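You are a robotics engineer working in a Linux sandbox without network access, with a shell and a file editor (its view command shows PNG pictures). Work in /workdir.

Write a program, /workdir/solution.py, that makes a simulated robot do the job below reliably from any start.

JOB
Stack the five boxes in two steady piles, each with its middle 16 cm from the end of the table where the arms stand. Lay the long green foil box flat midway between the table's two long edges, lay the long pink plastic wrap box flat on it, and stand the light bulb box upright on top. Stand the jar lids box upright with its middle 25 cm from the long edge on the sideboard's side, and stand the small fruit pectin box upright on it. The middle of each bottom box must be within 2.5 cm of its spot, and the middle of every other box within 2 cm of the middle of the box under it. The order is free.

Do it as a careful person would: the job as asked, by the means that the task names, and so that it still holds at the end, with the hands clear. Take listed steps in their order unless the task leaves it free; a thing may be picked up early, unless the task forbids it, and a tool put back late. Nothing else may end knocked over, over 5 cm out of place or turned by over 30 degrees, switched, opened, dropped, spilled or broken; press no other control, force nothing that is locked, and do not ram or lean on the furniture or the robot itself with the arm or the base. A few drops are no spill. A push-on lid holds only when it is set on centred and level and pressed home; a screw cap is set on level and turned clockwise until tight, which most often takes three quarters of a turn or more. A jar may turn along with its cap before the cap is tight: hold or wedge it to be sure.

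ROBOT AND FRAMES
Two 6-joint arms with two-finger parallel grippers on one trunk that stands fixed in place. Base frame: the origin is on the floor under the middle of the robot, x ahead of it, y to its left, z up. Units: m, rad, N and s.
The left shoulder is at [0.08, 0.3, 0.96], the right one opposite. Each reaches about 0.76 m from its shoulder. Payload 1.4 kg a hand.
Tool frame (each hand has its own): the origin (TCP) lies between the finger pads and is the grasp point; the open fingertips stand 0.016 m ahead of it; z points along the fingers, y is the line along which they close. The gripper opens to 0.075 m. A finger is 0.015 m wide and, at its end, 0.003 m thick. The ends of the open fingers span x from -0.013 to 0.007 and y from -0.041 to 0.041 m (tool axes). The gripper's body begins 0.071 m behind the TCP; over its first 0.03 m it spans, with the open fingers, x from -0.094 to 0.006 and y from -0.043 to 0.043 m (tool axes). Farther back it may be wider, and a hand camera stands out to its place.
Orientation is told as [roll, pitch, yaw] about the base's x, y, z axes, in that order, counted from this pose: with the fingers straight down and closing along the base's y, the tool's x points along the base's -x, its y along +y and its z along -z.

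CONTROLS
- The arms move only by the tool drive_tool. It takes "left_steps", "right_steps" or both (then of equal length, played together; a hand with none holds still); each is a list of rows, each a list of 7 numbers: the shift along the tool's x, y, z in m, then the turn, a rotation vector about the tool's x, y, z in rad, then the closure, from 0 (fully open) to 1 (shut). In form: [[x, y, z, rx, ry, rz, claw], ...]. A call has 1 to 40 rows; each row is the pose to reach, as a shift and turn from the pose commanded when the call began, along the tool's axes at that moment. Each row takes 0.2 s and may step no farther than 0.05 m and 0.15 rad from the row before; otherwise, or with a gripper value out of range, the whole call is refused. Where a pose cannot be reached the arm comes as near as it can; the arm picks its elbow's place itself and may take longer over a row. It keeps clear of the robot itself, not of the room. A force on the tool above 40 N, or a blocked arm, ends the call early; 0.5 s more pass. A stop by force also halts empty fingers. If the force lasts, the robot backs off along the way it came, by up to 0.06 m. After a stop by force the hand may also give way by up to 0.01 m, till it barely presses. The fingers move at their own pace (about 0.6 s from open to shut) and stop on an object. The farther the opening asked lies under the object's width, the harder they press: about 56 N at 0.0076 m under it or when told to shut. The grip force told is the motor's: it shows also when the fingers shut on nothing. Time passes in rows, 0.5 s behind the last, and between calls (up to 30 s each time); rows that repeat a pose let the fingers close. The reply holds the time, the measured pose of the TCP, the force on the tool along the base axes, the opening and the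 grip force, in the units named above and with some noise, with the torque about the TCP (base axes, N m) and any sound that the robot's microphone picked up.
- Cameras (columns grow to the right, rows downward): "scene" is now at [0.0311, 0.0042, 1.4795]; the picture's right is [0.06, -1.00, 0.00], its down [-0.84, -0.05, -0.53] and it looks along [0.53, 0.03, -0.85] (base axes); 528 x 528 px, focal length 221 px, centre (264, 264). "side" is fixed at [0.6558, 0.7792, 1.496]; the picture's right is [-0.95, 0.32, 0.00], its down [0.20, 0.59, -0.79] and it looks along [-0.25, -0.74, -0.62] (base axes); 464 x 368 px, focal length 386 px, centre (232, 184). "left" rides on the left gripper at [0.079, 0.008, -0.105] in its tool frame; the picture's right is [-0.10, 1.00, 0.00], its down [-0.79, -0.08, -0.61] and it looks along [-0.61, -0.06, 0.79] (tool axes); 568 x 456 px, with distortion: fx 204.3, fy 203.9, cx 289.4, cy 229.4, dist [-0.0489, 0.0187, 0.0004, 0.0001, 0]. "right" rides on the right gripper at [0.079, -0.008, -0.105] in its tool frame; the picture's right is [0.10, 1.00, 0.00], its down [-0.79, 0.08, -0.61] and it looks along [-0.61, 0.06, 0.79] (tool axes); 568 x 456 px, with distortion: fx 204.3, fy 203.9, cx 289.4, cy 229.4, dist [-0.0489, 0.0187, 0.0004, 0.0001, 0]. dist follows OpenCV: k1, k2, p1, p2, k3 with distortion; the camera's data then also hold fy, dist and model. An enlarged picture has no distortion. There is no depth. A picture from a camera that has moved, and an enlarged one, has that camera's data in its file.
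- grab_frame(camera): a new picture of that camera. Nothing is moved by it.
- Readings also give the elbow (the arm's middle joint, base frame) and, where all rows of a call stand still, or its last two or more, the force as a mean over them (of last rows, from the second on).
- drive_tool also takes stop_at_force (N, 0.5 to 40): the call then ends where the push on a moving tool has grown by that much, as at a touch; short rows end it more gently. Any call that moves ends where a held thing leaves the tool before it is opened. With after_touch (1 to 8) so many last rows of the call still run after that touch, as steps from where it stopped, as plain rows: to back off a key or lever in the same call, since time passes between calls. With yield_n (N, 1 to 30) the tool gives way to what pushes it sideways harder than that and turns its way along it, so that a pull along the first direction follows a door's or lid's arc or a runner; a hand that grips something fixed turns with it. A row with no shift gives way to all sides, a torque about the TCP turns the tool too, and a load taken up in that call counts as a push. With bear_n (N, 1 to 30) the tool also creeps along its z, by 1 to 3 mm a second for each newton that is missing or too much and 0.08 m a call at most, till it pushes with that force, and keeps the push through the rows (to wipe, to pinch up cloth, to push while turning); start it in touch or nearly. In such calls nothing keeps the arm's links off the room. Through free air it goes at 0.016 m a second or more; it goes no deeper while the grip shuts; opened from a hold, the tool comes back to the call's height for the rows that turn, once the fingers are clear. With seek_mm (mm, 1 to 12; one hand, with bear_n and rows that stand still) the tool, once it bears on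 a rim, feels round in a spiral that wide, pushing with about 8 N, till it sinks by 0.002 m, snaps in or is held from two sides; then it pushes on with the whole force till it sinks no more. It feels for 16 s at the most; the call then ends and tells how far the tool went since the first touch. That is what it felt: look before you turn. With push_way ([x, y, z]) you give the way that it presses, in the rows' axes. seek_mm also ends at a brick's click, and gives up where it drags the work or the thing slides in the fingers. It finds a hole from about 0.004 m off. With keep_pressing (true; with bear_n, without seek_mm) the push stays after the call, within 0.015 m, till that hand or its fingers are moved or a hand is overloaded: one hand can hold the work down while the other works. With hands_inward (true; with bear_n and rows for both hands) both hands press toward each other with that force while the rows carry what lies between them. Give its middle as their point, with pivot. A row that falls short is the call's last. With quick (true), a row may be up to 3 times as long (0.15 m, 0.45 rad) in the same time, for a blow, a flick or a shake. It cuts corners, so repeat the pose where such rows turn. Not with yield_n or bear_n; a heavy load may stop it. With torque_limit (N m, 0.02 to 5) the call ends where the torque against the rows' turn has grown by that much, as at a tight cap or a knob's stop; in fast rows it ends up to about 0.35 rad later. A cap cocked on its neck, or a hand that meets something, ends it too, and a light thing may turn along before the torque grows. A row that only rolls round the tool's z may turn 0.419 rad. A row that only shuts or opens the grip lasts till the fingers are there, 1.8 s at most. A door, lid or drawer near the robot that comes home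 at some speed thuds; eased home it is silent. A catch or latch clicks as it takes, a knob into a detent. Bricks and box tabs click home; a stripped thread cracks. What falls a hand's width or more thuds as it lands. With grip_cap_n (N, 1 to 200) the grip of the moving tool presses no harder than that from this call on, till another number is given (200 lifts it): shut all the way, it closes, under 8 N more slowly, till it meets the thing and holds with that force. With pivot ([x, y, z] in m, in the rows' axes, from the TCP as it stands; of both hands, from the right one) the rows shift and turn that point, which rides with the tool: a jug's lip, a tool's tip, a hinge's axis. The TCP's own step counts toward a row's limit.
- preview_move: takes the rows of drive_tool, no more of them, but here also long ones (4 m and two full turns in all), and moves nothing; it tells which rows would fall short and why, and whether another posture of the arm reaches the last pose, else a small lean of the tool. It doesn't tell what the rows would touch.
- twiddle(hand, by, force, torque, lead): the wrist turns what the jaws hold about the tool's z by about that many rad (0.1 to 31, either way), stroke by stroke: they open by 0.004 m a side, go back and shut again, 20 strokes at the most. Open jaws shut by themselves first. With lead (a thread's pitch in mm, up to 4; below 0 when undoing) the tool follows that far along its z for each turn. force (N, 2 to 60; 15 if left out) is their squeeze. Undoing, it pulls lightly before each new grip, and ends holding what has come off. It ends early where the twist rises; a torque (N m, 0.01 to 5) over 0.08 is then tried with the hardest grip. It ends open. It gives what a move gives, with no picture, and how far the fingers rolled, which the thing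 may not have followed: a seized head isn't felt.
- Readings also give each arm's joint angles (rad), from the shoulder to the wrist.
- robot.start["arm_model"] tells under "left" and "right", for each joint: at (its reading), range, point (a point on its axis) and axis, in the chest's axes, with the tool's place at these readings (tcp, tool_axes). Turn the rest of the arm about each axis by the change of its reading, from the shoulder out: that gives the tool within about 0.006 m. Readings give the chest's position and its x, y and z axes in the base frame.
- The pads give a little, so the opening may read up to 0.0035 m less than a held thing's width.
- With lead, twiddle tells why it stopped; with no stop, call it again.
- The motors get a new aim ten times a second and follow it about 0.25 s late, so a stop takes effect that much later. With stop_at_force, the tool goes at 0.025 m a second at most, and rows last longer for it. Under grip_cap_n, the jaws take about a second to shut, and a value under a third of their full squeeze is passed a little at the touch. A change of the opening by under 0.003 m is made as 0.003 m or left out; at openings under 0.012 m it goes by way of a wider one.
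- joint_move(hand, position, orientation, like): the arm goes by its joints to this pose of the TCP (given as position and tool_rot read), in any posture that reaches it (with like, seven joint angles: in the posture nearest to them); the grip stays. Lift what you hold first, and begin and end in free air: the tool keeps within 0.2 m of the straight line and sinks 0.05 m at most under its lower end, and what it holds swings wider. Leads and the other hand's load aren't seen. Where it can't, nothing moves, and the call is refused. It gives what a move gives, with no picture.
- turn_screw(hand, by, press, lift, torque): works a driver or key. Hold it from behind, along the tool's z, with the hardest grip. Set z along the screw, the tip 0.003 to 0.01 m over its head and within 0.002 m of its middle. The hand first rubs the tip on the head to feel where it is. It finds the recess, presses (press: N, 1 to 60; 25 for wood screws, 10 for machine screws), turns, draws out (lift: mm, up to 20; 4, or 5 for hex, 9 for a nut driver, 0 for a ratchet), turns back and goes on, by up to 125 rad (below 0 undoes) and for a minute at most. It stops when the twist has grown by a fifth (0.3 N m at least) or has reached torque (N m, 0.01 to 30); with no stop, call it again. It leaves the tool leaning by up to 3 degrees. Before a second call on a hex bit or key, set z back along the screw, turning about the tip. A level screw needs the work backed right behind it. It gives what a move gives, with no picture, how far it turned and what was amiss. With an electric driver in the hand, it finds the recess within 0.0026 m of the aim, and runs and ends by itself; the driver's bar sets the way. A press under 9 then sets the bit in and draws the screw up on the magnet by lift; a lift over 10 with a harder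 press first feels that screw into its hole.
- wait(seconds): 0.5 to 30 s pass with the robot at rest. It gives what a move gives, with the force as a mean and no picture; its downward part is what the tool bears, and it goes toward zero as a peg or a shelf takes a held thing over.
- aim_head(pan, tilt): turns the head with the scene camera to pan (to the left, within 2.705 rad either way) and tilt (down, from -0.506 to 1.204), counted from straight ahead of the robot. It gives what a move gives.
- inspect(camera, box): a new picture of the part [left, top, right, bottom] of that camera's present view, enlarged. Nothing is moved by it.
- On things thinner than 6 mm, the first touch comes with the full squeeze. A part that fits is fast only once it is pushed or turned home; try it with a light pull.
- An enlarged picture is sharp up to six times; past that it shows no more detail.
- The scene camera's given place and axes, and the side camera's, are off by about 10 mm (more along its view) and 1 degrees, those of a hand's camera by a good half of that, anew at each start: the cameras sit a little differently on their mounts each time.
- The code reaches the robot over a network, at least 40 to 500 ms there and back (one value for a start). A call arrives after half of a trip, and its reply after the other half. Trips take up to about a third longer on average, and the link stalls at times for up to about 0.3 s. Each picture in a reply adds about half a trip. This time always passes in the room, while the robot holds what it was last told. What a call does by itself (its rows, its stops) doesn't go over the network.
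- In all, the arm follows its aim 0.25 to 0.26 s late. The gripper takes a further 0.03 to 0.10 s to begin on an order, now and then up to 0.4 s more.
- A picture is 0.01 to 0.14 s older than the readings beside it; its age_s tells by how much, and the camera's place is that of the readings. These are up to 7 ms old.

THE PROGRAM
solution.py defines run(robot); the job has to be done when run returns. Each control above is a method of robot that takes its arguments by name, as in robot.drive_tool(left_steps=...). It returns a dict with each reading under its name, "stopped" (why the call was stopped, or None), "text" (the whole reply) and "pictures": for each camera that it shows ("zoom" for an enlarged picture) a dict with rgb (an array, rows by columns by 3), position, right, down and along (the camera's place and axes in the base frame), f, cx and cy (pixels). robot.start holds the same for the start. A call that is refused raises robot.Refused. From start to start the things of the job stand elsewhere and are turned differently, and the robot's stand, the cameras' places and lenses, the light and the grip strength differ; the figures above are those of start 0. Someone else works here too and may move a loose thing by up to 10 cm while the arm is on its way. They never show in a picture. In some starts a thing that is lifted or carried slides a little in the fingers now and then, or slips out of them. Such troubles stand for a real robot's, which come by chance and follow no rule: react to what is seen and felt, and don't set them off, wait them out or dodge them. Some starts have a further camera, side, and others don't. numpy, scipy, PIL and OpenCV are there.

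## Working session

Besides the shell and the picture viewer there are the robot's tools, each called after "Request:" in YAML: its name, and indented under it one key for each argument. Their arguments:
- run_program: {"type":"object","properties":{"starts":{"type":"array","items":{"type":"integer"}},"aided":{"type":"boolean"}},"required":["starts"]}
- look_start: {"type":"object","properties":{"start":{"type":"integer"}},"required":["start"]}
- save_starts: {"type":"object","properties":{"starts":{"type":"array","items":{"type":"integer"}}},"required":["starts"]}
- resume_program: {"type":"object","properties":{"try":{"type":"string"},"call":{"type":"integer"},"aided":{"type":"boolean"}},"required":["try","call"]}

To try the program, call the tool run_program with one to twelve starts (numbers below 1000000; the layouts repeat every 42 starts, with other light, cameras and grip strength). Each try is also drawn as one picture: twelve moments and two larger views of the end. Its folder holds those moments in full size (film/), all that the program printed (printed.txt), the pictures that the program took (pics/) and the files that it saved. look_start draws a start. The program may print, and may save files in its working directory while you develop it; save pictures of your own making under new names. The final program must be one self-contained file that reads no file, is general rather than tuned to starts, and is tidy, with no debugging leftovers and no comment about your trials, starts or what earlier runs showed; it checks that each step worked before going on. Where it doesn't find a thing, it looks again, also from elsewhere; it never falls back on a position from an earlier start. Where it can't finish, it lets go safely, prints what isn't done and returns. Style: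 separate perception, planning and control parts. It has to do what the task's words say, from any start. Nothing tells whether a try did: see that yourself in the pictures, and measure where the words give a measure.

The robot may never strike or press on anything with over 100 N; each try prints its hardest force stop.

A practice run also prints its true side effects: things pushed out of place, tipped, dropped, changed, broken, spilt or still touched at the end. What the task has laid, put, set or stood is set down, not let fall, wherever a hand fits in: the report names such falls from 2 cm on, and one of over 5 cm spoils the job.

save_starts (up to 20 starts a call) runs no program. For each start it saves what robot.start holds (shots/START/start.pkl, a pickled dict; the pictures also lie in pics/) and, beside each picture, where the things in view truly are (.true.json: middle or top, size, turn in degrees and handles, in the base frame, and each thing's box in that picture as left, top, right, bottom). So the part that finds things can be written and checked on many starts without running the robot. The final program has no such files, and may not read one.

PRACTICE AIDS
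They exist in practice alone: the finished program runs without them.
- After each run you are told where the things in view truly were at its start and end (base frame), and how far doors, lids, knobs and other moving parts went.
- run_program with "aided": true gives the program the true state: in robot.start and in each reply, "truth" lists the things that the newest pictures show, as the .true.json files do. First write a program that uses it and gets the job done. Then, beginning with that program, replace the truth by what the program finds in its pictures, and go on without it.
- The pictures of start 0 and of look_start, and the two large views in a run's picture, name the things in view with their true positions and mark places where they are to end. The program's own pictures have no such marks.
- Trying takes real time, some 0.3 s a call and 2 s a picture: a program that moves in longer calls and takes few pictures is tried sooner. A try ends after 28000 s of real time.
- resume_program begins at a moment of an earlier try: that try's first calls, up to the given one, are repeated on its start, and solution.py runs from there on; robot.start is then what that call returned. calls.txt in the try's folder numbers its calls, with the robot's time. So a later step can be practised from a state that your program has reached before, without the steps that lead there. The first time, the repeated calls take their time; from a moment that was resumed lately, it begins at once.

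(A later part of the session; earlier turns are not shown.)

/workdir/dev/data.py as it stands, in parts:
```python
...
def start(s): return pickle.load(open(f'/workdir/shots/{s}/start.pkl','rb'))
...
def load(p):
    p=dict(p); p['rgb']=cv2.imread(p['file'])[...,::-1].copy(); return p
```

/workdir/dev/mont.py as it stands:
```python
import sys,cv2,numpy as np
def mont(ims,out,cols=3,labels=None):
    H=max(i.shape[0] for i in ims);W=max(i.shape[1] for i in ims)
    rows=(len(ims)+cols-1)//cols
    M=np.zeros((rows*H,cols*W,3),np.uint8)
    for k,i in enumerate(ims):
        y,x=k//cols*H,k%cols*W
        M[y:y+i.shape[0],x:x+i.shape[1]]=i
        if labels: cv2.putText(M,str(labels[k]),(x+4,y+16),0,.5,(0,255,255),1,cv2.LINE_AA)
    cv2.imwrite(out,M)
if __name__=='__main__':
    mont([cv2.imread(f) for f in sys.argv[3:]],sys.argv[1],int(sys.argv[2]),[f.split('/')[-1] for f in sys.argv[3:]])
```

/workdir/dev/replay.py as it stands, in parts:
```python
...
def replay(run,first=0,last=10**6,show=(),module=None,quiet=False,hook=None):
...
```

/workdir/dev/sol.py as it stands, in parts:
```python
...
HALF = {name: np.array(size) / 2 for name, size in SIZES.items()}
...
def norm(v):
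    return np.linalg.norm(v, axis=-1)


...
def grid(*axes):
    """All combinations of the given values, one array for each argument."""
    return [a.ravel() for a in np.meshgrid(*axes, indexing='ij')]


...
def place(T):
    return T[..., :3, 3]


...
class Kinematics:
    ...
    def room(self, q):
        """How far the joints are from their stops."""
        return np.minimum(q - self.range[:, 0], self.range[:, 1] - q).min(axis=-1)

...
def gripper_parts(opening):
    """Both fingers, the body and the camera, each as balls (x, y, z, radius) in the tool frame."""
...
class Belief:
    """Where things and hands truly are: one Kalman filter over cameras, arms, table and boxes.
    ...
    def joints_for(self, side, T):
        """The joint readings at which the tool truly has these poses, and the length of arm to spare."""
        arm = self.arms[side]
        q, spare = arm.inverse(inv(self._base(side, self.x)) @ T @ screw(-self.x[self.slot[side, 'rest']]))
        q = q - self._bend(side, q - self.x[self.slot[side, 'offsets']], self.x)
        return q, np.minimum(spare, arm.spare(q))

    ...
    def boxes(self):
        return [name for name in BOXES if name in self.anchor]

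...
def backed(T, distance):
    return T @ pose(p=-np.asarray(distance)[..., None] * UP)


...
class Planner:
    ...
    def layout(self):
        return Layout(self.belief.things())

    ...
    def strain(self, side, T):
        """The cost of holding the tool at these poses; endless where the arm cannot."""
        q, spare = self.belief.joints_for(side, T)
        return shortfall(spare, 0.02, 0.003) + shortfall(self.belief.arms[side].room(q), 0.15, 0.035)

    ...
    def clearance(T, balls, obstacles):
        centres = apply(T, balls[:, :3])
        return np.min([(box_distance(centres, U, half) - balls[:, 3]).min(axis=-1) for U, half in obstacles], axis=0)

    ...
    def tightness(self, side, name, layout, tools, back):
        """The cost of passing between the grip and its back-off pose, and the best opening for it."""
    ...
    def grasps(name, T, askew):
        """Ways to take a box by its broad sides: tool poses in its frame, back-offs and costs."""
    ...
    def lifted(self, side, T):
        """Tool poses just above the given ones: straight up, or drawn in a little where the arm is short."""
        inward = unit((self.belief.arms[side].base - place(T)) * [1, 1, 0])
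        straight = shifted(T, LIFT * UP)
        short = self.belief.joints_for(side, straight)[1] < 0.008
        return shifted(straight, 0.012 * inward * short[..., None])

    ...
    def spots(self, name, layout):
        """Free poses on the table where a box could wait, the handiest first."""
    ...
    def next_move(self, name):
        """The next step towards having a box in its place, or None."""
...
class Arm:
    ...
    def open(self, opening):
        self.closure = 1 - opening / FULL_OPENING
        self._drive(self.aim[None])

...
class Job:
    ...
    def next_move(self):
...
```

```bash
cd /workdir; cat src/f_control.py; cat dev/rec.py
```

```text
# ======================================================================================
# Control
# ======================================================================================

FAST, STEADY, SLOW = 0.026, 0.016, 0.007      # way per row, in m
GRIP_FORCE = {'foil': 35, 'wrap': 35, 'lids': 22, 'pectin': 18, 'bulbs': 12}
TOUCH_FORCE = 18
MOST_MOVES = 36
MOST_SETBACKS = 6


class Trouble(Exception):
    """A step did not work; the job looks again and plans anew."""


class Slip(Trouble):
    """A box has slid in the fingers, or out of them; the same move may well work next time."""


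def resampled(q, lengths, at):
    return np.stack([np.interp(at, lengths, joint) for joint in q.T], axis=1)


class Arm:
    """Drives one arm, aiming each joint ahead by as much as its friction and the load hold it back."""

    FRICTION = np.array([0.0035, 0.009, 0.008, 0.005, 0.005, 0.004])     # rad
    GIVE = np.array([0.0125, 0.0125, 0.0125, 0.1, 0.1, 0.1])             # rad per N m

    def __init__(self, robot, belief, side):
        self.robot, self.belief, self.side, self.model = robot, belief, side, belief.arms[side]
        sign = 1 if side == 'left' else -1
        self.parked = tool_pose((0.2, sign * 0.52, 1.04), (0, -0.1, sign * 1.0))
        self.aim, self.closure, self.trim = self.reading(), 0.0, np.zeros(6)

    def reading(self):
        return self.model.forward(self.belief.joints[self.side])

    def _drive(self, aims, **options):
        steps = inv(self.aim) @ aims
        rows = np.column_stack([place(steps), rotvec(axes(steps)), np.full(len(aims), self.closure)])
        try:
            reply = self.robot.drive_tool(**{self.side + '_steps': rows.tolist()}, **options)
        except self.robot.Refused as refusal:
            raise Trouble(f'a move was refused: {refusal}') from refusal
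        self.belief.read(reply)
        self.aim = self.reading() if reply['stopped'] else aims[-1]
        return not reply['stopped']

    def _balanced(self, q):
        """The aims at which the joints would rest at these readings if they had no friction."""
        return q + self.trim - self.GIVE * (self.belief.torques(self.side, q) - self.model.torques(q))

    def follow(self, way, pace, free=True, **options):
        """Pass through joint readings, gently at both ends. Returns whether nothing stopped the arm."""
        q = resampled(way, np.arange(len(way)), np.linspace(0, len(way) - 1, 8 * len(way)))
        q, now = self._balanced(q), self.model.inverse(self.aim)[0]
        leads = [now - q[0]]
        for step in np.diff(q, axis=0):
            leads.append(np.clip(leads[-1] + 4 * step, -self.FRICTION, self.FRICTION))
        q = q + leads
        lengths = way_lengths(self.model.forward(q)) + 1e-9 * np.arange(len(q))
        ends = np.linspace(0, lengths[-1], int(lengths[-1] / min(37 * pace, 0.6)) + 2)
        for start, end in zip(ends, ends[1:]):
            count = int((end - start) / pace) + 3
            speeds = np.minimum(np.minimum(np.arange(count) + 1, count - np.arange(count)), 3)
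            at = start + (end - start) * np.cumsum(speeds) / speeds.sum()
            if not self._drive(self.model.forward(resampled(q, lengths, at)), **options):
                return False
        if free:
            self.trim = np.clip(self.trim + 0.5 * (way[-1] - self.belief.joints[self.side]), -0.025, 0.025)
        return True

    def lower_aim(self, by):
        self._drive(shifted(self.aim, np.outer([0.5, 1], -by * UP)))

    def relax(self):
        """Stop pushing against whatever the hand touches."""
        self._drive(between(self.aim, self.model.forward(self._balanced(self.belief.joints[self.side])), [0.5, 1]))

    def open(self, opening):
        self.closure = 1 - opening / FULL_OPENING
        self._drive(self.aim[None])

    def grip(self, force):
        """Meet a thing softly, then squeeze."""
        self.closure = 1.0
        for cap in (7, force):
            self._drive(np.array([self.aim] * 3), grip_cap_n=cap)

    def come_to_rest(self):
        """Take up the parked pose from nearby; this also sets the arm's aim to a known value."""
        try:
            self.belief.read(self.robot.joint_move(
                hand=self.side, position=place(self.parked).tolist(), orientation=tool_rpy(self.parked).tolist()))
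            self.aim, self.trim = self.parked, np.zeros(6)
        except self.robot.Refused:
            pass

    def clear_the_view(self):
        """Before anything is known: straight up over all boxes, then aside."""
        start = self.reading()
        raised = between(start, shifted(start, max(0.99 - start[2, 3], 0.01) * UP), np.linspace(0, 1, 10))
        parked = self.model.inverse(self.parked)[0]
        if not (self.follow(self.model.inverse(raised)[0], STEADY)
                and self.follow(np.linspace(self.belief.joints[self.side], parked, 20), FAST)):
            raise Trouble(f'the {self.side} arm cannot leave its place')
        self.come_to_rest()


class Hand:
    """The checked steps by which one hand moves a box."""

    def __init__(self, arm, eyes, planner):
        self.arm, self.eyes, self.planner = arm, eyes, planner
        self.side, self.belief = arm.side, arm.belief
        self.grip_width = 0.0
        self.way_out = 0.0      # how far the fingers have to back off to be clear of a box

    # ---- moving

    def pose(self):
        return self.belief.hand(self.side)

    def _follow(self, way, pace, **options):
        if way is None:
            raise Trouble(f'the {self.side} hand has no way to where it should go')
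        unstopped = self.arm.follow(way, pace, **options)
        self._check_hold()
        return unstopped

    def _check_hold(self):
        held = self.belief.held_by(self.side)
        if held and self.belief.opening[self.side] < self.grip_width - 0.008:
            self.belief.forget(held)
            self.arm.open(min(self.grip_width + 0.012, FULL_OPENING))
            self.way_out = 0.07
            raise Slip(f'the {held} box slipped out of the fingers')

    def travel(self, goal, margin):
        if not self._follow(self.planner.route(self.side, goal, margin), FAST):
            raise Trouble(f'the {self.side} arm met something on its way')

    def reach(self, goal, tolerance=0.002):
        """Go straight to a pose in free air, and correct what the joints leave."""
        for _ in range(3):
            if distance(self.pose(), goal) > tolerance and not self._follow(self.planner.line(self.side, goal), SLOW):
                raise Trouble(f'the {self.side} hand met something')

    def feel_towards(self, goal):
        """Go straight to a pose, stopping at a touch."""
        return self._follow(self.planner.line(self.side, goal), SLOW, free=False, stop_at_force=TOUCH_FORCE)

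    def withdraw(self):
        """Back the open fingers off whatever they are round, and park."""
        if self.way_out:
            way = self.planner.line(self.side, self.planner.way_back(self.side, self.way_out))
            self.way_out = 0.0
            if way is not None:
                self._follow(way, SLOW)
        for margin in (0.05, 0.035, 0.02):
            parked = self.belief.hand(self.side, q=self.arm.model.inverse(self.arm.parked)[0])
            way = self.planner.route(self.side, parked, margin)
            if way is not None and self._follow(way, FAST):
                return self.arm.come_to_rest()
        raise Trouble(f'the {self.side} arm cannot get back to its place')

    # ---- looking

    def look_from_above(self, earlier):
        """Take a picture from a new high place."""
        for goal in self.planner.viewpoints(self.side, earlier):
            way = self.planner.route(self.side, goal, 0.06)
            if way is not None:
                earlier.append(way[-1])
                self._follow(way, FAST)
                return self.eyes.snapshot(self.side)
        raise Trouble(f'the {self.side} hand has no place to look from')

    def calibrate(self):
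        """Learn where the hand truly is by looking at its fingers, and at the boxes from several sides."""
        earlier, fitted, mounted = [], 0, self.eyes.calibrate_mount(self.side)
        while (fitted < 4 or not mounted) and len(earlier) < 9:
            sightings = self.eyes.observe(self.look_from_above(earlier), tries=3 if fitted < 2 else 1)
            fitted += sum(s.good for s in sightings.values()) >= 2
            mounted = mounted or self.eyes.calibrate_mount(self.side)
        self.withdraw()

    def confirm(self, name, around=()):
        """Make sure that a box is where it is thought to be, and that those around it have not gone."""
        for view_around in (around, (name, *around)):
            seen, gone = self.eyes.glance(self.side, view_around)
            if name in seen and not gone & set(around):
                return
        raise Trouble(f'the {min(gone & set(around), default=name)} box is not where it was')

    # ---- taking

    def take(self, move):
        name, belief = move.name, self.belief
        planned = belief.thing(name)

        def tool(back):
            if distance(planned, belief.thing(name)) > 0.02:
                raise Trouble(f'the {name} box has been moved')
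            return backed(belief.thing(name) @ move.grasp, back)

        self.arm.open(move.opening)
        self.travel(self.planner.hover(self.side, tool(move.back)), 0.035)
        self.confirm(name)
        self.reach(tool(move.back), 0.005)
        self.confirm(name, around=[name])
        if not self.planner.can_enter(move):
            raise Trouble(f'there is no room for the fingers at the {name} box')
        self.reach(tool(move.back), 0.003)
        self.way_out = move.back
        for allowed in (0.006, 0.008, 0.012):
            self.feel_towards(tool(0))
            self.confirm(name)
            if self.pose()[2, 3] - tool(0)[2, 3] < allowed and distance(self.pose(), tool(0)) < 0.015:
                return self._grip(name, move.opening)
        raise Trouble(f'the fingers did not get round the {name} box')

    def _grip(self, name, opening):
        self.arm.grip(GRIP_FORCE[name])
        if abs(self.belief.opening[self.side] - 2 * resting_frame(name, self.belief.thing(name))[1][1]) > 0.007:
            self.arm.open(opening)
            raise Trouble(f'the fingers did not close on the {name} box')
        self.belief.attach(name, self.side)
        self.grip_width = self.belief.opening[self.side]

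    def _grip_depth(self, name):
        T = self.belief.thing(name)
        frame, half = resting_frame(name, T)
        return half[2] - place(inv(T @ frame) @ self.pose())[2]

    # ---- carrying and setting down

    def _holding(self, target, height):
        tool = self.planner.holding(self.side, target, height)
        if tool is None:
            raise Trouble(f'the {self.side} hand cannot hold its box over that place')
        return tool

    def _carry_towards(self, tool):
        """Returns whether the hand is there; it stops for a look before a climb."""
        way, whole = self.planner.carrying_route(self.side, tool)
        if not self._follow(way, STEADY):
            raise Trouble(f'the {self.side} arm met something on its way')
        return whole

    def put(self, target):
        """Lift the gripped box, carry it to a pose that goes with what it is to rest on, and set it down."""
        belief, planner, name = self.belief, self.planner, self.belief.held_by(self.side)
        support = planner.layout().support_under(name, target)
        planned, first_depth = belief.thing(support), self._grip_depth(name)
        around = [name] if support == 'table' else [name, support]

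        def goal():
            under = belief.thing(support)
            T = levelled(name, under @ inv(planned) @ target, top_of(support, under))
            if distance(T, target) > 0.02 or not planner.layout().is_free(name, T):
                raise Trouble(f'the place for the {name} box has changed')
            return T

        self.reach(planner.lifted(self.side, self.pose()), 0.008)
        self.confirm(name, [name])
        for _ in range(5):
            if self._grip_depth(name) < 0.6 * first_depth:
                raise Slip(f'the {name} box has slid too far in the fingers')
            there = self._carry_towards(self._holding(goal(), carrying_height(name, target)))
            self.confirm(name, around)
            if there:
                break
        else:
            raise Trouble(f'the {name} box does not get to its place')
        self.reach(self._holding(goal(), 0.012), 0.004)
        self.confirm(name)
        self.reach(self._holding(goal(), 0.012), 0.003)
        felt = self._touch_down(self._holding(goal(), 0.0))
        self.confirm(name, around)
        miss = place(belief.thing(name)) - place(goal())
        if abs(miss[2]) > (0.012 if felt else 0.004) or norm(miss[:2]) > 0.015:
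            raise Trouble(f'the {name} box does not rest in its place')
        self._let_go()

    def _touch_down(self, tool, beyond=0.012):
        """Lower the held box until the hand stays well above its aim, which shows that the box rests."""
        self.feel_towards(shifted(tool, -0.004 * UP))
        for aim in np.arange(tool[2, 3] - 0.004, tool[2, 3] - beyond - 0.02, -0.005):
            if self.pose()[2, 3] - aim > 0.011:
                return True
            if self.pose()[2, 3] < tool[2, 3] - beyond:
                break
            self.arm.lower_aim(0.005)
        return False

    def _let_go(self):
        name = self.belief.held_by(self.side)
        self.belief.detach(name, self.planner.layout().floor_under(name, self.belief.thing(name)))
        opening, self.way_out = self.planner.release(self.side, name)
        self.arm.relax()
        self.arm.open(opening)
        self.eyes.glance(self.side)

    def put_anywhere(self, origin):
        """Be rid of a held box safely: right below, where it came from, or on a free spot."""
        name = self.belief.held_by(self.side)
        for target in self.planner.refuges(name, origin):
            try:
                for _ in range(3):
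                    if norm(place(target)[:2] - place(self.belief.thing(name))[:2]) > 0.015:
                        self._carry_towards(self._holding(target, carrying_height(name, target)))
                self.eyes.glance(self.side, [name])
                self.reach(self._holding(target, 0.006), 0.005)
                self._touch_down(self._holding(target, 0.0), beyond=0.03)
                return self._let_go()
            except Trouble:
                if not self.belief.held_by(self.side):
                    return
        T = self.belief.thing(name)
        self._touch_down(shifted(self.pose(), (self.planner.layout().floor_under(name, T) - lowest_point(name, T)) * UP), 0.06)
        self._let_go()


class Job:
    def __init__(self, robot):
        self.belief = Belief(robot.start)
        self.eyes, self.planner = Eyes(robot, self.belief), Planner(self.belief)
        self.hands = {side: Hand(Arm(robot, self.belief, side), self.eyes, self.planner) for side in SIDES}
        self.setbacks = dict.fromkeys(BOXES, 0)

    def prepare(self):
        for hand in self.hands.values():
            hand.arm.clear_the_view()
        if not self.eyes.locate_table():
            raise Trouble('the table was not found')
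        self.eyes.survey()
        for hand in self.hands.values():
            hand.calibrate()

    def look_round(self, closely=()):
        """Survey the table, and seek what the head does not see with the hands' cameras."""
        self.eyes.survey(closely)
        for hand in self.hands.values():
            earlier = []
            while self.belief.missing() and len(earlier) < 3:
                self.eyes.search_view(hand.look_from_above(earlier))
            if earlier:
                hand.withdraw()

    def next_move(self):
        layout = self.planner.layout()
        for name in layout.unplaced():
            if (name in layout.boxes and (SUPPORT[name] == 'table' or layout.is_placed(SUPPORT[name]))
                    and self.setbacks[name] < MOST_SETBACKS):
                self.planner.variety = np.clip(self.setbacks[name] - 1, 0, 3)
                move = self.planner.next_move(name)
                if move:
                    return name, move
        return None, None

    def carry_out(self, name, move):
        """Make one move towards placing the named box, and leave the hand empty and parked."""
        hand, origin = self.hands[move.side], self.belief.thing(move.name)
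        try:
            hand.take(move)
            hand.put(move.target)
        except Trouble as trouble:
            print(f'Planning anew: {trouble}.')
            self.setbacks[name] += not isinstance(trouble, Slip)
            if self.belief.held_by(move.side):
                hand.put_anywhere(origin)
        hand.withdraw()

    def work(self):
        self.prepare()
        self.look_round()
        for _ in range(MOST_MOVES):
            name, move = self.next_move()
            if move is None:
                return
            self.carry_out(name, move)
            self.look_round(closely=[move.name])

    def unfinished(self):
        return self.planner.layout().unplaced() if 'table' in self.belief.anchor else BOXES


def run(robot):
    job = Job(robot)
    try:
        job.work()
    except Trouble as trouble:
        print(f'Giving up: {trouble}.')
    undone = job.unfinished()
    print(f'Not in place: {", ".join(undone)}.' if undone else 'Both piles stand.')

# ---- development recorder ----
import pickle as _pickle, time as _time
_SHORT={'box of aluminum foil':'foil','box of fruit pectin':'pectin','box of jar lids':'lids','box of light bulbs':'bulbs','box of plastic wrap':'wrap'}
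class _Recorder:
    def __init__(s,robot):
        s._r=robot; s.start=robot.start; s.Refused=robot.Refused; s._f=open('log.pkl','wb'); s._n=0; s._p=0; s._t=0; s._save('start',{},robot.start)
    def _save(s,name,kw,r):
        if isinstance(r,dict):
            s._t=r.get('t',s._t); s._p+=len(r.get('pictures',{}))
            r=dict(r); r['pictures']={c:{k:v for k,v in p.items() if k!='rgb'} for c,p in r.get('pictures',{}).items()}
        _pickle.dump((name,kw,r),s._f); s._f.flush()
    def __getattr__(s,name):
        def call(**kw):
            try: r=getattr(s._r,name)(**kw)
            except s.Refused as e:
                s._save(name,kw,'REFUSED '+str(e)); raise
            s._n+=1; s._save(name,kw,r); return r
        return call
_run=run
def run(robot):
    t=_time.time(); c=_time.process_time(); rec=_Recorder(robot)
    with open('sol_used.txt','w') as f: f.write(_VERSION)
    try: _run(rec)
    finally: print(f'[dev] real {_time.time()-t:.0f}s cpu {_time.process_time()-c:.0f}s sim {rec._t:.0f}s calls {rec._n} pics {rec._p}')
```

```bash
cd /workdir; ls runs/013_start19 runs/013_start19/film shots/19 shots/19/pics; cat runs/013_start19/printed.txt; sed -n 120,150p runs/013_start19/calls.txt; cat dev/pics.py dev/show.py; cat shots/19/pics/000_scene.true.json
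```

```text
runs/013_start19:
calls.txt
film
film.png
log.pkl
pics
printed.txt
sol_used.txt
solution.py

runs/013_start19/film:
00_0s.png
01_24s.png
02_40s.png
03_83s.png
04_111s.png
05_147s.png
06_190s.png
07_240s.png
08_301s.png
09_377s.png
10_442s.png
11_527s.png

shots/19:
pics
start.pkl

shots/19/pics:
000_left.json
000_left.png
000_left.true.json
000_right.json
000_right.png
000_right.true.json
000_scene.json
000_scene.png
000_scene.true.json
000_side.json
000_side.png
000_side.true.json
Both piles stand.
[dev] real 862s cpu 150s sim 526s calls 299 pics 155
120 244.7 s inspect
121 246.5 s drive_tool
122 250.9 s drive_tool
123 255.1 s drive_tool
124 255.2 s grab_frame
125 258.5 s drive_tool
126 258.6 s grab_frame
127 258.8 s inspect
128 260.9 s drive_tool
129 264.1 s drive_tool
130 264.2 s grab_frame
131 267.9 s drive_tool
132 269.0 s drive_tool
133 271.5 s drive_tool
134 271.6 s grab_frame
135 271.8 s inspect
136 276.0 s drive_tool
137 276.1 s grab_frame
138 276.3 s inspect
139 279.1 s drive_tool
140 280.3 s drive_tool
141 280.4 s grab_frame
142 282.3 s drive_tool
143 284.0 s drive_tool
144 285.0 s drive_tool
145 286.0 s drive_tool
146 286.1 s grab_frame
147 286.2 s inspect
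148 288.2 s drive_tool
149 289.2 s drive_tool
150 289.3 s grab_frame
"""pics.py RUN call,call [cols] [scale]: raw pictures of these calls"""
import sys,data,cv2
from mont import mont
L=data.log(sys.argv[1]); ims=[]; lab=[]
f=float(sys.argv[4]) if len(sys.argv)>4 else 1
for i in map(int,sys.argv[2].split(',')):
    for c,p in L[i][2]['pictures'].items(): ims.append(cv2.resize(cv2.imread(p['file']),None,fx=f,fy=f,interpolation=cv2.INTER_AREA)); lab.append(i)
mont(ims,'/workdir/v/m.png',int(sys.argv[3]) if len(sys.argv)>3 else 3,lab)
"""show.py RUN a b: prints calls"""
import sys,data,numpy as np
np.set_printoptions(precision=0,suppress=True,linewidth=220)
L=data.log(sys.argv[1])
for i in range(int(sys.argv[2]),min(len(L),int(sys.argv[3])+1)):
    n,k,r=L[i]
    if isinstance(r,str): print(i,n,r[:150]); continue
    side=next((s for s in('left','right') if s+'_steps' in k or k.get('hand')==s or k.get('camera')==s),None)
    o=f"{i} {n[:5]} t{r.get('t',0):.1f}"
    if side and side+'_position' in r:
        o+=f" {side[0]} rows{len(k.get(side+'_steps',[]))} p{np.array(r[side+'_position'])*1000} w{r[side+'_gripper_width']*1000:.1f} g{r[side+'_gripper_force']} F{np.array(r[side+'_ft_force'])}"
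    o+=' '+str({a:b for a,b in k.items() if a in('grip_cap_n','stop_at_force')} or '')
    if r.get('stopped'): o+=' STOP '+r['stopped'][:70]
    if r.get('heard'): o+=' HEARD '+str(r['heard'])
    if len(sys.argv)>4 and r['pictures']:
        for t in r.get('truth',[]):
            if data.short.get(t['name'])==sys.argv[4]: o+=f" T{np.array(t['centre'])*1000} tilt{t.get('tilt')}"
    print(o)
{"time_s": 0.0, "things": [{"name": "box of aluminum foil", "centre": [0.434, -0.073, 0.786], "size": [0.05, 0.31, 0.05], "yaw": 90.0, "tilt": 1, "foot_top_z": [0.76, 0.813], "box": [287, 194, 305, 276]}, {"name": "box of plastic wrap", "centre": [0.511, 0.106, 0.785], "size": [0.05, 0.31, 0.05], "yaw": 90.0, "tilt": 0, "foot_top_z": [0.76, 0.81], "box": [237, 176, 261, 252]}, {"name": "box of light bulbs", "centre": [0.489, 0.488, 0.817], "size": [0.12, 0.062, 0.115], "yaw": 90.0, "tilt": 0, "foot_top_z": [0.76, 0.875], "box": [121, 185, 167, 221]}, {"name": "box of jar lids", "centre": [0.451, -0.286, 0.805], "size": [0.09, 0.035, 0.09], "yaw": 90.0, "tilt": 0, "foot_top_z": [0.76, 0.85], "box": [341, 219, 377, 242]}, {"name": "box of fruit pectin", "centre": [0.349, -0.3, 0.81], "size": [0.08, 0.028, 0.1], "yaw": 180.0, "tilt": 0, "foot_top_z": [0.76, 0.86], "box": [354, 239, 377, 274]}, {"name": "woven placemat", "centre": [0.768, -0.2, 0.762], "corners": [[0.564, -0.047, 0.764], [0.56, -0.349, 0.763], [0.983, -0.357, 0.763], [0.985, -0.056, 0.763]], "top_z": 0.766, "own_corners": [[0.983, -0.357, 0.763], [0.985, -0.056, 0.763], [0.564, -0.047, 0.764], [0.56, -0.349, 0.763]], "lies_open": 1.0, "box": [290, 134, 368, 214]}, {"name": "woven placemat", "centre": [0.769, 0.4, 0.762], "corners": [[0.564, 0.551, 0.762], [0.561, 0.251, 0.764], [0.984, 0.242, 0.762], [0.987, 0.542, 0.762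]], "top_z": 0.764, "own_corners": [[0.984, 0.242, 0.762], [0.987, 0.542, 0.762], [0.564, 0.551, 0.762], [0.561, 0.251, 0.764]], "lies_open": 1.0, "box": [146, 126, 233, 203]}]}
```

```bash
cd /workdir; cat runs/013_start22/printed.txt; cat dev/replay.py dev/mock.py dev/data.py; python3 -c "
import json
for t in json.load(open('shots/22/pics/000_scene.true.json'))['things']: print(t['name'],t['centre'],t.get('yaw'),t.get('size'))"
```

```text
Not in place: bulbs.
[dev] real 622s cpu 70s sim 475s calls 217 pics 97
"""replay.py RUN [from to] [-i call,call]  re-runs the program on a logged try and prints beliefs against truth"""
import sys,importlib,os,numpy as np,cv2,data
from mont import mont
sys.path.insert(0,'/workdir/dev/vers')
np.set_printoptions(precision=0,suppress=True,linewidth=220)
class End(Exception): pass
class Replay:
    class Refused(Exception): pass
    def __init__(s,run,last):
        s.L=data.log(run); s.i=0; s.last=last; s.start=s.fill(s.L[0][2]); s.truth={}; s.div=False
    def fill(s,r):
        r=dict(r); r['pictures']={c:data.load(p) for c,p in r['pictures'].items()}; return r
    def __getattr__(s,name):
        def call(**kw):
            s.i+=1
            if s.i>=len(s.L) or s.i>s.last: raise End
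            n,k,r=s.L[s.i]
            if n!=name: print('DIVERGED',s.i,n,name); raise End
            if isinstance(r,str): raise s.Refused(r)
            if r['pictures']: s.truth={data.short[t['name']]:t for t in r.get('truth',[]) if t['name'] in data.short}
            if r.get('stopped') or r.get('heard'): print(s.i,'STOP',(r['stopped'] or '')[:110],r.get('heard'))
            return s.fill(r)
        return call
def draw(S,v,poses,scale=1):
    im=cv2.resize(np.clip(v.rgb[...,::-1],0,255).astype(np.uint8),None,fx=scale,fy=scale,interpolation=cv2.INTER_CUBIC)
    im[cv2.resize(v.valid,None,fx=scale,fy=scale)<.5,0]=140
    for n in poses:
        t=S.Trace(v,n,poses); d,s,seen=t.edges(v,2)
        for p,a,b,c in zip(t.pixels,d,s,seen):
            if np.abs(p).max()<2000: cv2.circle(im,tuple(int(v) for v in ((p+.5)*scale-.5)*8),11,(0,255,0) if b>0 and abs(a)<1.5 else (0,0,255) if c else (255,255,0),-1,cv2.LINE_AA,3)
    return im
def replay(run,first=0,last=10**6,show=(),module=None,quiet=False,hook=None):
    f=f'/workdir/runs/{run}/sol_used.txt'
    S=importlib.import_module(module or open(f).read().strip()); R=Replay(run,last); ims=[]; labels=[]; saved=[]
    def patch(cls,name,fn):
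        old=getattr(cls,name); saved.append((cls,name,old)); setattr(cls,name,lambda *a,**k: fn(old,*a,**k))
    def observe(old,e,view,*a,**k):
        pre=e.belief.expect(view.camera,e.belief.boxes())[0] if R.i in show and e.belief.boxes() else None
        sg=old(e,view,*a,**k); b=e.belief
        if hook: hook(S,R,e,view,sg)
        if R.i>=first and not quiet:
            o=[]
            for n,x in sg.items():
                if x.seen>40:
                    t=R.truth.get(n); T=b.thing(n); s=f"{n[0]}{'*' if n in b.holder else ''}{x.seen:.0f}/{x.share*100:.0f}"
                    if t and n!='table' and (n in b.holder or not x.good): s+=f"{(S.place(T)-t['centre'])*1000}t{np.degrees(np.arccos(min(1,T[2,2]))):.0f}/{t.get('tilt')}"
                    o.append(s)
            print(R.i,view.camera[0],' '.join(o))
        if R.i in show:
            ims.append(draw(S,view,{n:x.fitted for n,x in sg.items()} or pre or {})); labels.append(R.i)
        return sg
    patch(S.Eyes,'observe',observe)
    def carry(old,j,*a):
        m=a[-1]
        if R.i>=first and not quiet:
            T=j.belief.thing(m.name); G=S.inv(S.resting_frame(m.name,T)[0])@m.grasp
            print(f'== {R.i} {m.name} {m.side} tilt {np.degrees(np.arccos(-G[2,2])):.0f} off {G[0,3]*1000:.0f} open {m.opening*1000:.0f} cost {m.cost:.1f} from {S.place(T)*1000} to {S.place(m.target)*1000}')
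        return old(j,*a)
    patch(S.Job,'carry_out',carry)
    def feel(old,h,goal,*a,**k):
        r=old(h,goal,*a,**k)
        if R.i>=first and not quiet:
            n=h.belief.held_by(h.side); T=h.pose(); s=f'{R.i} feel miss {(S.place(T)-S.place(goal))*1000} {np.degrees(S.norm(S.rotvec(S.axes(T)@S.axes(goal).T))):.1f}deg F {np.array(R.L[R.i][2][h.side+"_ft_force"])}'
            if n: U=h.belief.thing(n); s+=f' gap {(S.bottom_of(n,U)-h.planner.layout().floor_under(n,U))*1000:.1f}'
            print(s)
        return r
    patch(S.Hand,'feel_towards',feel)
    def find(old,e,view,names,*a,**k):
        r=old(e,view,names,*a,**k)
        if names and R.i>=first and not quiet: print(R.i,'find',view.camera,list(names),a,list(k),'->',{n:S.place(e.belief.thing(n))*1000 for n in r})
        return r
    patch(S.Eyes,'find',find)
    try: S.run(R)
    except End: pass
    for c,n,o in saved: setattr(c,n,o)
    if ims: mont(ims,'/workdir/v/m.png',min(3,len(ims)),labels)
if __name__=='__main__':
    a=sys.argv[1:]; show=(); module=None
    if '-i' in a: k=a.index('-i'); show=[int(x) for x in a[k+1].split(',')]; del a[k:k+2]
    if '-m' in a: k=a.index('-m'); module=a[k+1]; del a[k:k+2]
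    replay(a[0],*map(int,a[1:]),show=show,module=module)
"""kinematic mock: perfect perception, friction, no contact. checks control logic, routes and clearances"""
import sys,time,pickle
import numpy as np, sol, data
from sol import *
np.set_printoptions(precision=3,suppress=True,linewidth=200)
def truepose(n,t): return pose(turn(2,np.radians(t['yaw']+(90 if n in('foil','wrap') else 0))),t['centre'])
def table_of(s):
    t=pickle.load(open('../v/tabs.pkl','rb'))[s%42]
    return np.round(t/.05)*.05
class Robot:
    class Refused(Exception): pass
    def __init__(s,k):
        s.start=data.start(k); s.b=Belief(s.start); s.q=dict(s.b.joints); s.cmd={h:s.b.arms[h].forward(s.q[h]) for h in SIDES}; s.w={h:.075 for h in SIDES}
        t=table_of(k); s.things={'table':pose(p=(t[0]+.85,t[1],.7475))}
        for n,t in data.truth(k).items():
            if n!='table': s.things[n]=levelled(n,truepose(n,t),.76)
        s.held={}; s.t=0; s.calls=0; s.worst={}; s.phase=''; s.P=Planner(s.b); s.maxh={}
    def reply(s):
        r={'stopped':None}
        for h in SIDES:
            T=s.b.arms[h].forward(s.q[h]); r[h+'_position']=place(T); r[h+'_tool_rot']=tool_rpy(T); r[h+'_gripper_width']=s.w[h]
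        return r
    def step(s,h,T):
        a=s.b.arms[h]; q,spare=a.inverse(T)
        if spare<0 or a.room(q)<0: s.worst['UNREACH']=min(spare,a.room(q))
        if h in s.held: q=q+Arm.GIVE*(a.torques(q,MASS[s.held[h][0]],place(s.held[h][1]))-a.torques(q))
        s.q[h]=np.clip(s.q[h],q-Arm.FRICTION,q+Arm.FRICTION); U=a.forward(s.q[h])
        if h in s.held:
            n,G=s.held[h]; d=Layout(s.things).floor_under(n,s.things[n])-lowest_point(n,U@G)
            if 0<d<.03: U=shifted(U,d*UP); s.q[h]=a.inverse(U)[0]
        balls=np.vstack(gripper_parts(s.w[h])); name=None
        if h in s.held:
            name,G=s.held[h]; s.things[name]=U@G
            s.maxh[name]=max(s.maxh.get(name,0),bottom_of(name,s.things[name])-.76)
            for o,V in s.things.items():
                if o not in(name,'table'):
                    g=gap_between(name,s.things[name],o,V)
                    if SUPPORT[name]!=o and SUPPORT[o]!=name and g<.008: s.worst[name+'-'+o]=min(s.worst.get(name+'-'+o,1),g)
        for o,V in s.things.items():
            if o!=name:
                g=Planner.clearance(U,balls,[(V,HALF[o])])
                if g<.002: s.worst[h+'-'+o]=min(s.worst.get(h+'-'+o,1),g)
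    def drive_tool(s,left_steps=None,right_steps=None,**kw):
        h='left' if left_steps else 'right'; rows=np.array(left_steps or right_steps); s.calls+=1
        d=np.diff(np.vstack([np.zeros(7),rows]),axis=0)
        if len(rows)>40 or norm(d[:,:3]).max()>.05 or norm(d[:,3:6]).max()>.15: raise s.Refused(f'{len(rows)} {norm(d[:,:3]).max()} {norm(d[:,3:6]).max()}')
        C=s.cmd[h]; w=.075*(1-rows[0,6]); U=s.b.arms[h].forward(s.q[h])
        if w<.001 and h not in s.held:
            for n in BOXES:
                if box_distance(place(U),s.things[n],HALF[n])<0.003:
                    s.b.joints[h]=s.q[h]; s.b.put(n,s.things[n],np.zeros((6,6))); s.held[h]=(n,inv(U)@s.things[n]); s.b.forget(n); s.w[h]=2*resting_frame(n,s.things[n])[1][1]-.002
            if h not in s.held: s.w[h]=0
        elif w>.001:
            if h in s.held:
                n=s.held.pop(h)[0]; s.things[n]=levelled(n,s.things[n],Layout(s.things).floor_under(n,s.things[n]))
            s.w[h]=w
        for r in rows:
            s.cmd[h]=C@pose(rot(r[3:6]),r[:3]); s.step(h,s.cmd[h]); s.t+=.2
        s.t+=.7; return s.reply()
    def joint_move(s,hand,position,orientation):
        s.cmd[hand]=tool_pose(position,orientation); s.step(hand,s.cmd[hand]); s.t+=1; return s.reply()
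class Fake(Eyes):
    def sync(s):
        for n,T in s.robot.things.items():
            h=s.belief.holder.get(n); s.belief.put(n,inv(s.belief.hand(h))@T if h else T,np.zeros((6,6)),h)
    def locate_table(s): s.sync(); return True
    def survey(s,closely=()): s.sync()
    def glance(s,side,around=()): s.sync(); return set(BOXES),set()
    def calibrate_mount(s,side):
        b=s.belief; st=s.robot.start; b.mount[side]=inv(tool_pose(st[side+'_position'],st[side+'_tool_rot']))@camera_pose(st['pictures'][side]); return True
    def snapshot(s,c): return None
    def observe(s,v,**k): return {n:Sighting(0,0,0,500,1) for n in BOXES}
sol.Eyes=Fake
if __name__=='__main__':
    for k in map(int,sys.argv[1:]):
        r=Robot(k); t0=time.time(); moves=[]
        co=Job.carry_out
        def carry(self,n,m,co=co): moves.append(m.name[0]+m.side[0].upper()+f"{m.cost:.0f}"); return co(self,n,m)
        Job.carry_out=carry; print(k,end=' '); run(r); Job.carry_out=co
        print('   ',' '.join(moves),f'sim {r.t:.0f}s calls {r.calls} cpu {time.time()-t0:.0f}s',{a:round(float(b)*1000,1) for a,b in r.worst.items()},'h',[int(r.maxh.get(n,0)*1000) for n in BOXES],flush=True)
import pickle,json,glob,numpy as np
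short={'box of aluminum foil':'foil','box of fruit pectin':'pectin','box of jar lids':'lids','box of light bulbs':'bulbs','box of plastic wrap':'wrap','dining table':'table'}
def start(s): return pickle.load(open(f'/workdir/shots/{s}/start.pkl','rb'))
def truth(s):
    T={}
    for f in glob.glob(f'/workdir/shots/{s}/pics/*.true.json'):
        for t in json.load(open(f))['things']:
            if t['name'] in short: T[short[t['name']]]=t
    return T
import cv2,os
def log(run):
    out=[]
    with open(f'/workdir/runs/{run}/log.pkl','rb') as f:
        while True:
            try: out.append(pickle.load(f))
            except EOFError: break
    files=sorted(glob.glob(f'/workdir/runs/{run}/pics/*.png'))
    files=[f for f in files if not os.path.basename(f).startswith('000')]
    k=0
    for name,kw,r in out:
        if not isinstance(r,dict): continue
        for c,p in r['pictures'].items():
            if name=='start': p['file']=f'/workdir/runs/{run}/pics/000_{c}.png'
            else:
                p['file']=files[k]; assert c in files[k],(c,files[k]); k+=1
            p['camera']=kw.get('camera',c)
    return out
def load(p):
    p=dict(p); p['rgb']=cv2.imread(p['file'])[...,::-1].copy(); return p
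box of aluminum foil [0.552, 0.019, 0.787] 92.0 [0.05, 0.31, 0.05]Traceback (most recent call last):
  File "<string>", line 3, in <module>
    for t in json.load(open('shots/22/pics/000_scene.true.json'))['things']: print(t['name'],t['centre'],t.get('yaw'),t.get('size'))
                                                                                             ~^^^^^^^^^^
KeyError: 'centre'
```

View /workdir/runs/013_start22/film.png

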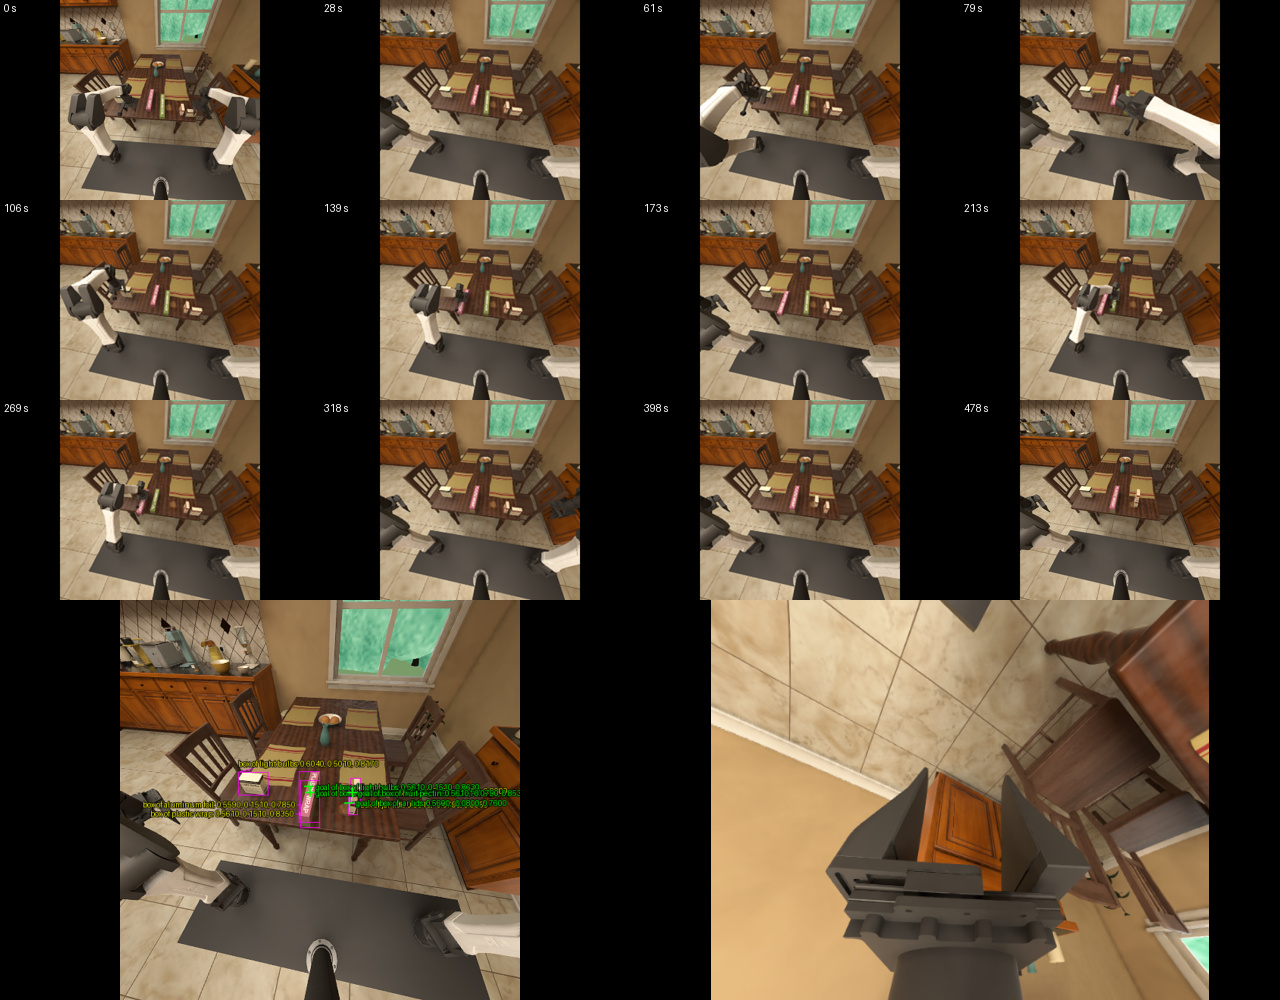

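```bash
cd /workdir/dev; export OMP_NUM_THREADS=1 OPENBLAS_NUM_THREADS=1; cat > r22.py <<'E'
import sys,pickle,importlib,numpy as np,replay
sys.path.insert(0,'/workdir/dev/vers')
S=importlib.import_module('s_7115693d')
keep={}
old=S.Job.unfinished
def u(j):
    b=j.belief; keep['b']=dict(x=b.x,P=b.P,anchor=b.anchor,joints=b.joints,opening=b.opening,mount=b.mount,head=b.head); return old(j)
S.Job.unfinished=u
replay.replay('013_start22',quiet=True)
pickle.dump(keep['b'],open('/workdir/v/b22.pkl','wb'))
E
time python3 r22.py; cat > r22b.py <<'E'
import pickle,numpy as np,data
from sol import *
np.set_printoptions(precision=3,suppress=True,linewidth=200)
b=Belief(data.start(22)); b.__dict__.update(pickle.load(open('/workdir/v/b22.pkl','rb')))
P=Planner(b); L=P.layout(); T=L.boxes['bulbs']; print(T, L.end)
print(b.arms['left'].base,b.arms['left'].upper,b.arms['left'].fore,b.arms['left'].neck,b.arms['left'].wrist,b.arms['left'].range)
print(b.x[b.slot['left','offsets']],b.x[b.slot['left','sag']],b.x[b.slot['left','base']])
for askew in (False,True):
    g,back,cost=P.grasps('bulbs',T,askew)
    q,spare=b.joints_for('left',T@g); room=b.arms['left'].room(q)
    ok=np.isfinite(P.strain('left',T@g)); print(askew,len(g),ok.sum(),spare.max())
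    ok2=ok&np.isfinite(P.strain('left',backed(T@g,back+.01))); print(ok2.sum())
    ok3=ok2&np.isfinite(P.strain('left',P.lifted('left',T@g))); print(ok3.sum())
    i=np.argsort(-spare)[:5]; print(spare[i],room[i],q[i])
E
python3 r22b.py
```

```text
Not in place: bulbs.
[[-0.003 -1.    -0.014  0.59 ]
 [ 1.    -0.003 -0.011  0.496]
 [ 0.011 -0.014  1.     0.816]
 [ 0.     0.     0.     1.   ]] [[ 1.     0.005 -0.     0.383]
 [-0.005  1.    -0.     0.146]
 [ 0.     0.     1.     0.76 ]
 [ 0.     0.     0.     1.   ]]
[0.06 0.3  0.96] 0.26403721328630925 0.2522178819988781 0.07396276108070557 [-0.044  0.    -0.166] [[-2.583  3.019]
 [-1.536  2.059]
 [ 0.035  3.054]
 [-1.536  1.536]
 [ 0.035  3.107]
 [-2.059  2.059]]
[-0.003  0.005 -0.009 -0.095 -0.022 -0.025] [0.    0.    0.002 0.001 0.006 0.   ] [-0.041 -0.003  0.002  0.002 -0.007  0.001]
False 1050 0 -0.02157834292230132
0
0
[-0.022 -0.022 -0.022 -0.023 -0.023] [0.206 0.206 0.206 0.206 0.206] [[-0.121  1.554  0.241  1.215  2.639 -1.79 ]
 [-0.121  1.572  0.241  1.196  2.639 -1.791]
 [-0.121  1.591  0.241  1.177  2.639 -1.791]
 [-0.195  1.453  0.241  1.195  2.617  1.212]
 [-0.17   1.451  0.241  1.237  2.626  1.258]]
True 36750 1699 0.0790356486860821
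1501
1501
[0.079 0.079 0.079 0.078 0.078] [-0.185 -0.159 -0.21  -0.13  -0.236] [[-0.079  1.069  1.363 -0.005  2.467 -2.245]
 [-0.055  1.068  1.362  0.018  2.484 -2.219]
 [-0.102  1.072  1.362 -0.025  2.45  -2.27 ]
 [-0.03   1.067  1.357  0.046  2.502 -2.189]
 [-0.127  1.076  1.357 -0.044  2.431 -2.295]]
real	1m1.571s
user	1m1.243s
sys	0m0.584s
```

```bash
cd /workdir/dev; export OMP_NUM_THREADS=1 OPENBLAS_NUM_THREADS=1; cat > r22b.py <<'E'
import pickle,numpy as np,data
from sol import *
np.set_printoptions(precision=3,suppress=True,linewidth=200)
b=Belief(data.start(22)); b.__dict__.update(pickle.load(open('/workdir/v/b22.pkl','rb')))
P=Planner(b); L=P.layout(); T=L.boxes['bulbs']
g,back,cost=P.grasps('bulbs',T,True)
flip, tilt, offset, depth, lean, skew = grid((0, np.pi), np.arange(-60, 61, 5), np.union1d(-np.array([0, 0.012, 0.025, 0.04]),[0, 0.012, 0.025, 0.04]), (.018,.028,.038),(-12, -8, -4, 0, 4, 8, 12),(-20, -10, 0, 10, 20))
c=cost+2*P.strain('left',T@g)+P.strain('left',backed(T@g,back+.01))+P.strain('left',P.lifted('left',T@g))
i=np.where(np.isfinite(c))[0]; i=i[np.argsort(c[i])]
t,o=P.tightness('left','bulbs',L,T@g[i],back[i])
way=backed((T@g[i])[:,None],back[i][:,None]*[0,.3,.6]); cl=P.clearance(way,np.vstack(gripper_parts(.075)[:2]),[(T,HALF['bulbs'])]).min(axis=1)
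print(np.isfinite(t).sum())
for k in list(range(10))+list(np.argsort(-cl)[:10]):
    j=i[k]; print(flip[j].round(1),tilt[j],offset[j],depth[j],lean[j],skew[j],'c',c[j].round(1),'tight',t[k].round(1),'cl',cl[k].round(4),'spare',b.joints_for('left',T@g[j])[1].round(3))
print([place(s) for s in P.spots('bulbs',L)])
print(P.next_move('bulbs'))
E
python3 r22b.py
```

```text
15
3.1 45 -0.0 0.038 -4 -10 c 2.7 tight inf cl -0.002 spare 0.017
3.1 50 -0.0 0.038 -4 -10 c 2.9 tight inf cl -0.0018 spare 0.02
3.1 40 -0.0 0.038 -4 -10 c 3.0 tight inf cl -0.0027 spare 0.013
3.1 45 -0.012 0.038 -4 -10 c 3.0 tight inf cl -0.0003 spare 0.016
3.1 50 -0.012 0.038 -4 -10 c 3.1 tight inf cl -0.0009 spare 0.019
3.1 45 0.012 0.038 -4 -10 c 3.1 tight inf cl -0.0044 spare 0.017
3.1 45 -0.0 0.028 -4 -10 c 3.2 tight inf cl -0.0025 spare 0.017
3.1 35 -0.0 0.038 -4 -10 c 3.2 tight inf cl -0.0025 spare 0.009
3.1 40 -0.012 0.038 -4 -10 c 3.3 tight inf cl -0.0008 spare 0.013
3.1 40 0.012 0.038 -4 -10 c 3.3 tight inf cl -0.0043 spare 0.013
3.1 35 -0.04 0.018 -4 -10 c 7.5 tight 2.5 cl 0.0025 spare 0.009
3.1 40 -0.04 0.018 -4 -10 c 7.3 tight 2.7 cl 0.0023 spare 0.012
0.0 -60 0.04 0.018 -12 0 c 11.6 tight 4.2 cl 0.0022 spare 0.012
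3.1 55 -0.025 0.018 0 -10 c 6.3 tight 2.8 cl 0.0022 spare 0.014
0.0 -55 0.025 0.018 -12 0 c 9.9 tight 3.0 cl 0.0022 spare 0.01
0.0 -55 0.012 0.018 -12 0 c 9.3 tight 3.0 cl 0.0022 spare 0.01
0.0 -55 0.04 0.018 -12 0 c 11.5 tight 3.0 cl 0.0022 spare 0.009
0.0 -50 0.04 0.018 -12 0 c 12.2 tight 2.9 cl 0.0021 spare 0.005
0.0 -50 0.025 0.018 -12 0 c 10.3 tight 2.9 cl 0.0021 spare 0.006
0.0 -50 -0.0 0.018 -12 0 c 9.1 tight 2.9 cl 0.0021 spare 0.008
[array([0.494, 0.365, 0.818]), array([0.474, 0.425, 0.818]), array([0.494, 0.325, 0.818]), array([0.493, 0.285, 0.818]), array([0.454, 0.385, 0.818]), array([0.474, 0.465, 0.818]), array([0.454, 0.345, 0.818]), array([0.453, 0.305, 0.818]), array([0.514, 0.405, 0.818]), array([0.453, 0.265, 0.818])]
None
```

```bash
cd /workdir/dev; export OMP_NUM_THREADS=1 OPENBLAS_NUM_THREADS=1; cat > moved.py <<'E'
import glob,os,pickle,numpy as np,data
np.set_printoptions(precision=0,suppress=True,linewidth=200)
for d in sorted(glob.glob('/workdir/runs/*')):
    if not os.path.exists(d+'/log.pkl'): continue
    last={}; out=[]
    with open(d+'/log.pkl','rb') as f:
        i=-1; touched=set()
        while True:
            try: n,k,r=pickle.load(f)
            except EOFError: break
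            i+=1
            if not isinstance(r,dict): continue
            for b,(c,y) in last.items():
                for s in('left','right'):
                    if s+'_position' in r and np.linalg.norm(np.array(r[s+'_position'])-c)<.09 and r[s+'_gripper_force']>3: touched.add(b)
            if not r.get('pictures'): continue
            for t in r.get('truth',[]):
                b=data.short.get(t['name'])
                if b and b!='table':
                    c=np.array(t['centre'])
                    if b in last and b not in touched and np.linalg.norm(c-last[b][0])>.03:
                        rr=lambda c:np.hypot(c[0]-.06,abs(c[1])-.3)*1000
                        out.append(f"{i} {b} {last[b][0][:2]*1000}->{c[:2]*1000} yaw {last[b][1]}->{t.get('yaw')} r {rr(last[b][0]):.0f}->{rr(c):.0f}")
                    last[b]=(c,t.get('yaw'))
    if out: print(os.path.basename(d),' | '.join(out))
E
python3 moved.py
```

```text
007_start1 16 bulbs [489. 409.]->[441. 428.] yaw 90.0->92.0 r 443->402 | 24 bulbs [441. 428.]->[415. 479.] yaw 92.0->95.0 r 402->398
007_start13 34 foil [527.  49.]->[566.  69.] yaw 90.0->90.0 r 530->556
007_start18 16 bulbs [400. 454.]->[369. 410.] yaw 90.0->88.0 r 373->328
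007_start5 22 wrap [582. 137.]->[593.  58.] yaw 90.0->88.0 r 547->585
007_start7 16 bulbs [499. 409.]->[555. 356.] yaw 90.0->92.0 r 452->498
009_start2 46 wrap [587. 129.]->[534. 139.] yaw 90.0->90.0 r 554->501
011_start4 44 wrap [668. 216.]->[607. 219.] yaw 90.0->90.0 r 614->553
012_start17 43 wrap [591.  94.]->[541.  21.] yaw 90.0->90.0 r 570->556
012_start3 43 wrap [516. 111.]->[523.  34.] yaw 90.0->92.0 r 494->534
012_start41 45 wrap [612.  99.]->[556. 123.] yaw 90.0->90.0 r 587->527
013_start14 46 foil [583.   6.]->[675.  22.] yaw 90.0->90.0 r 600->675
```

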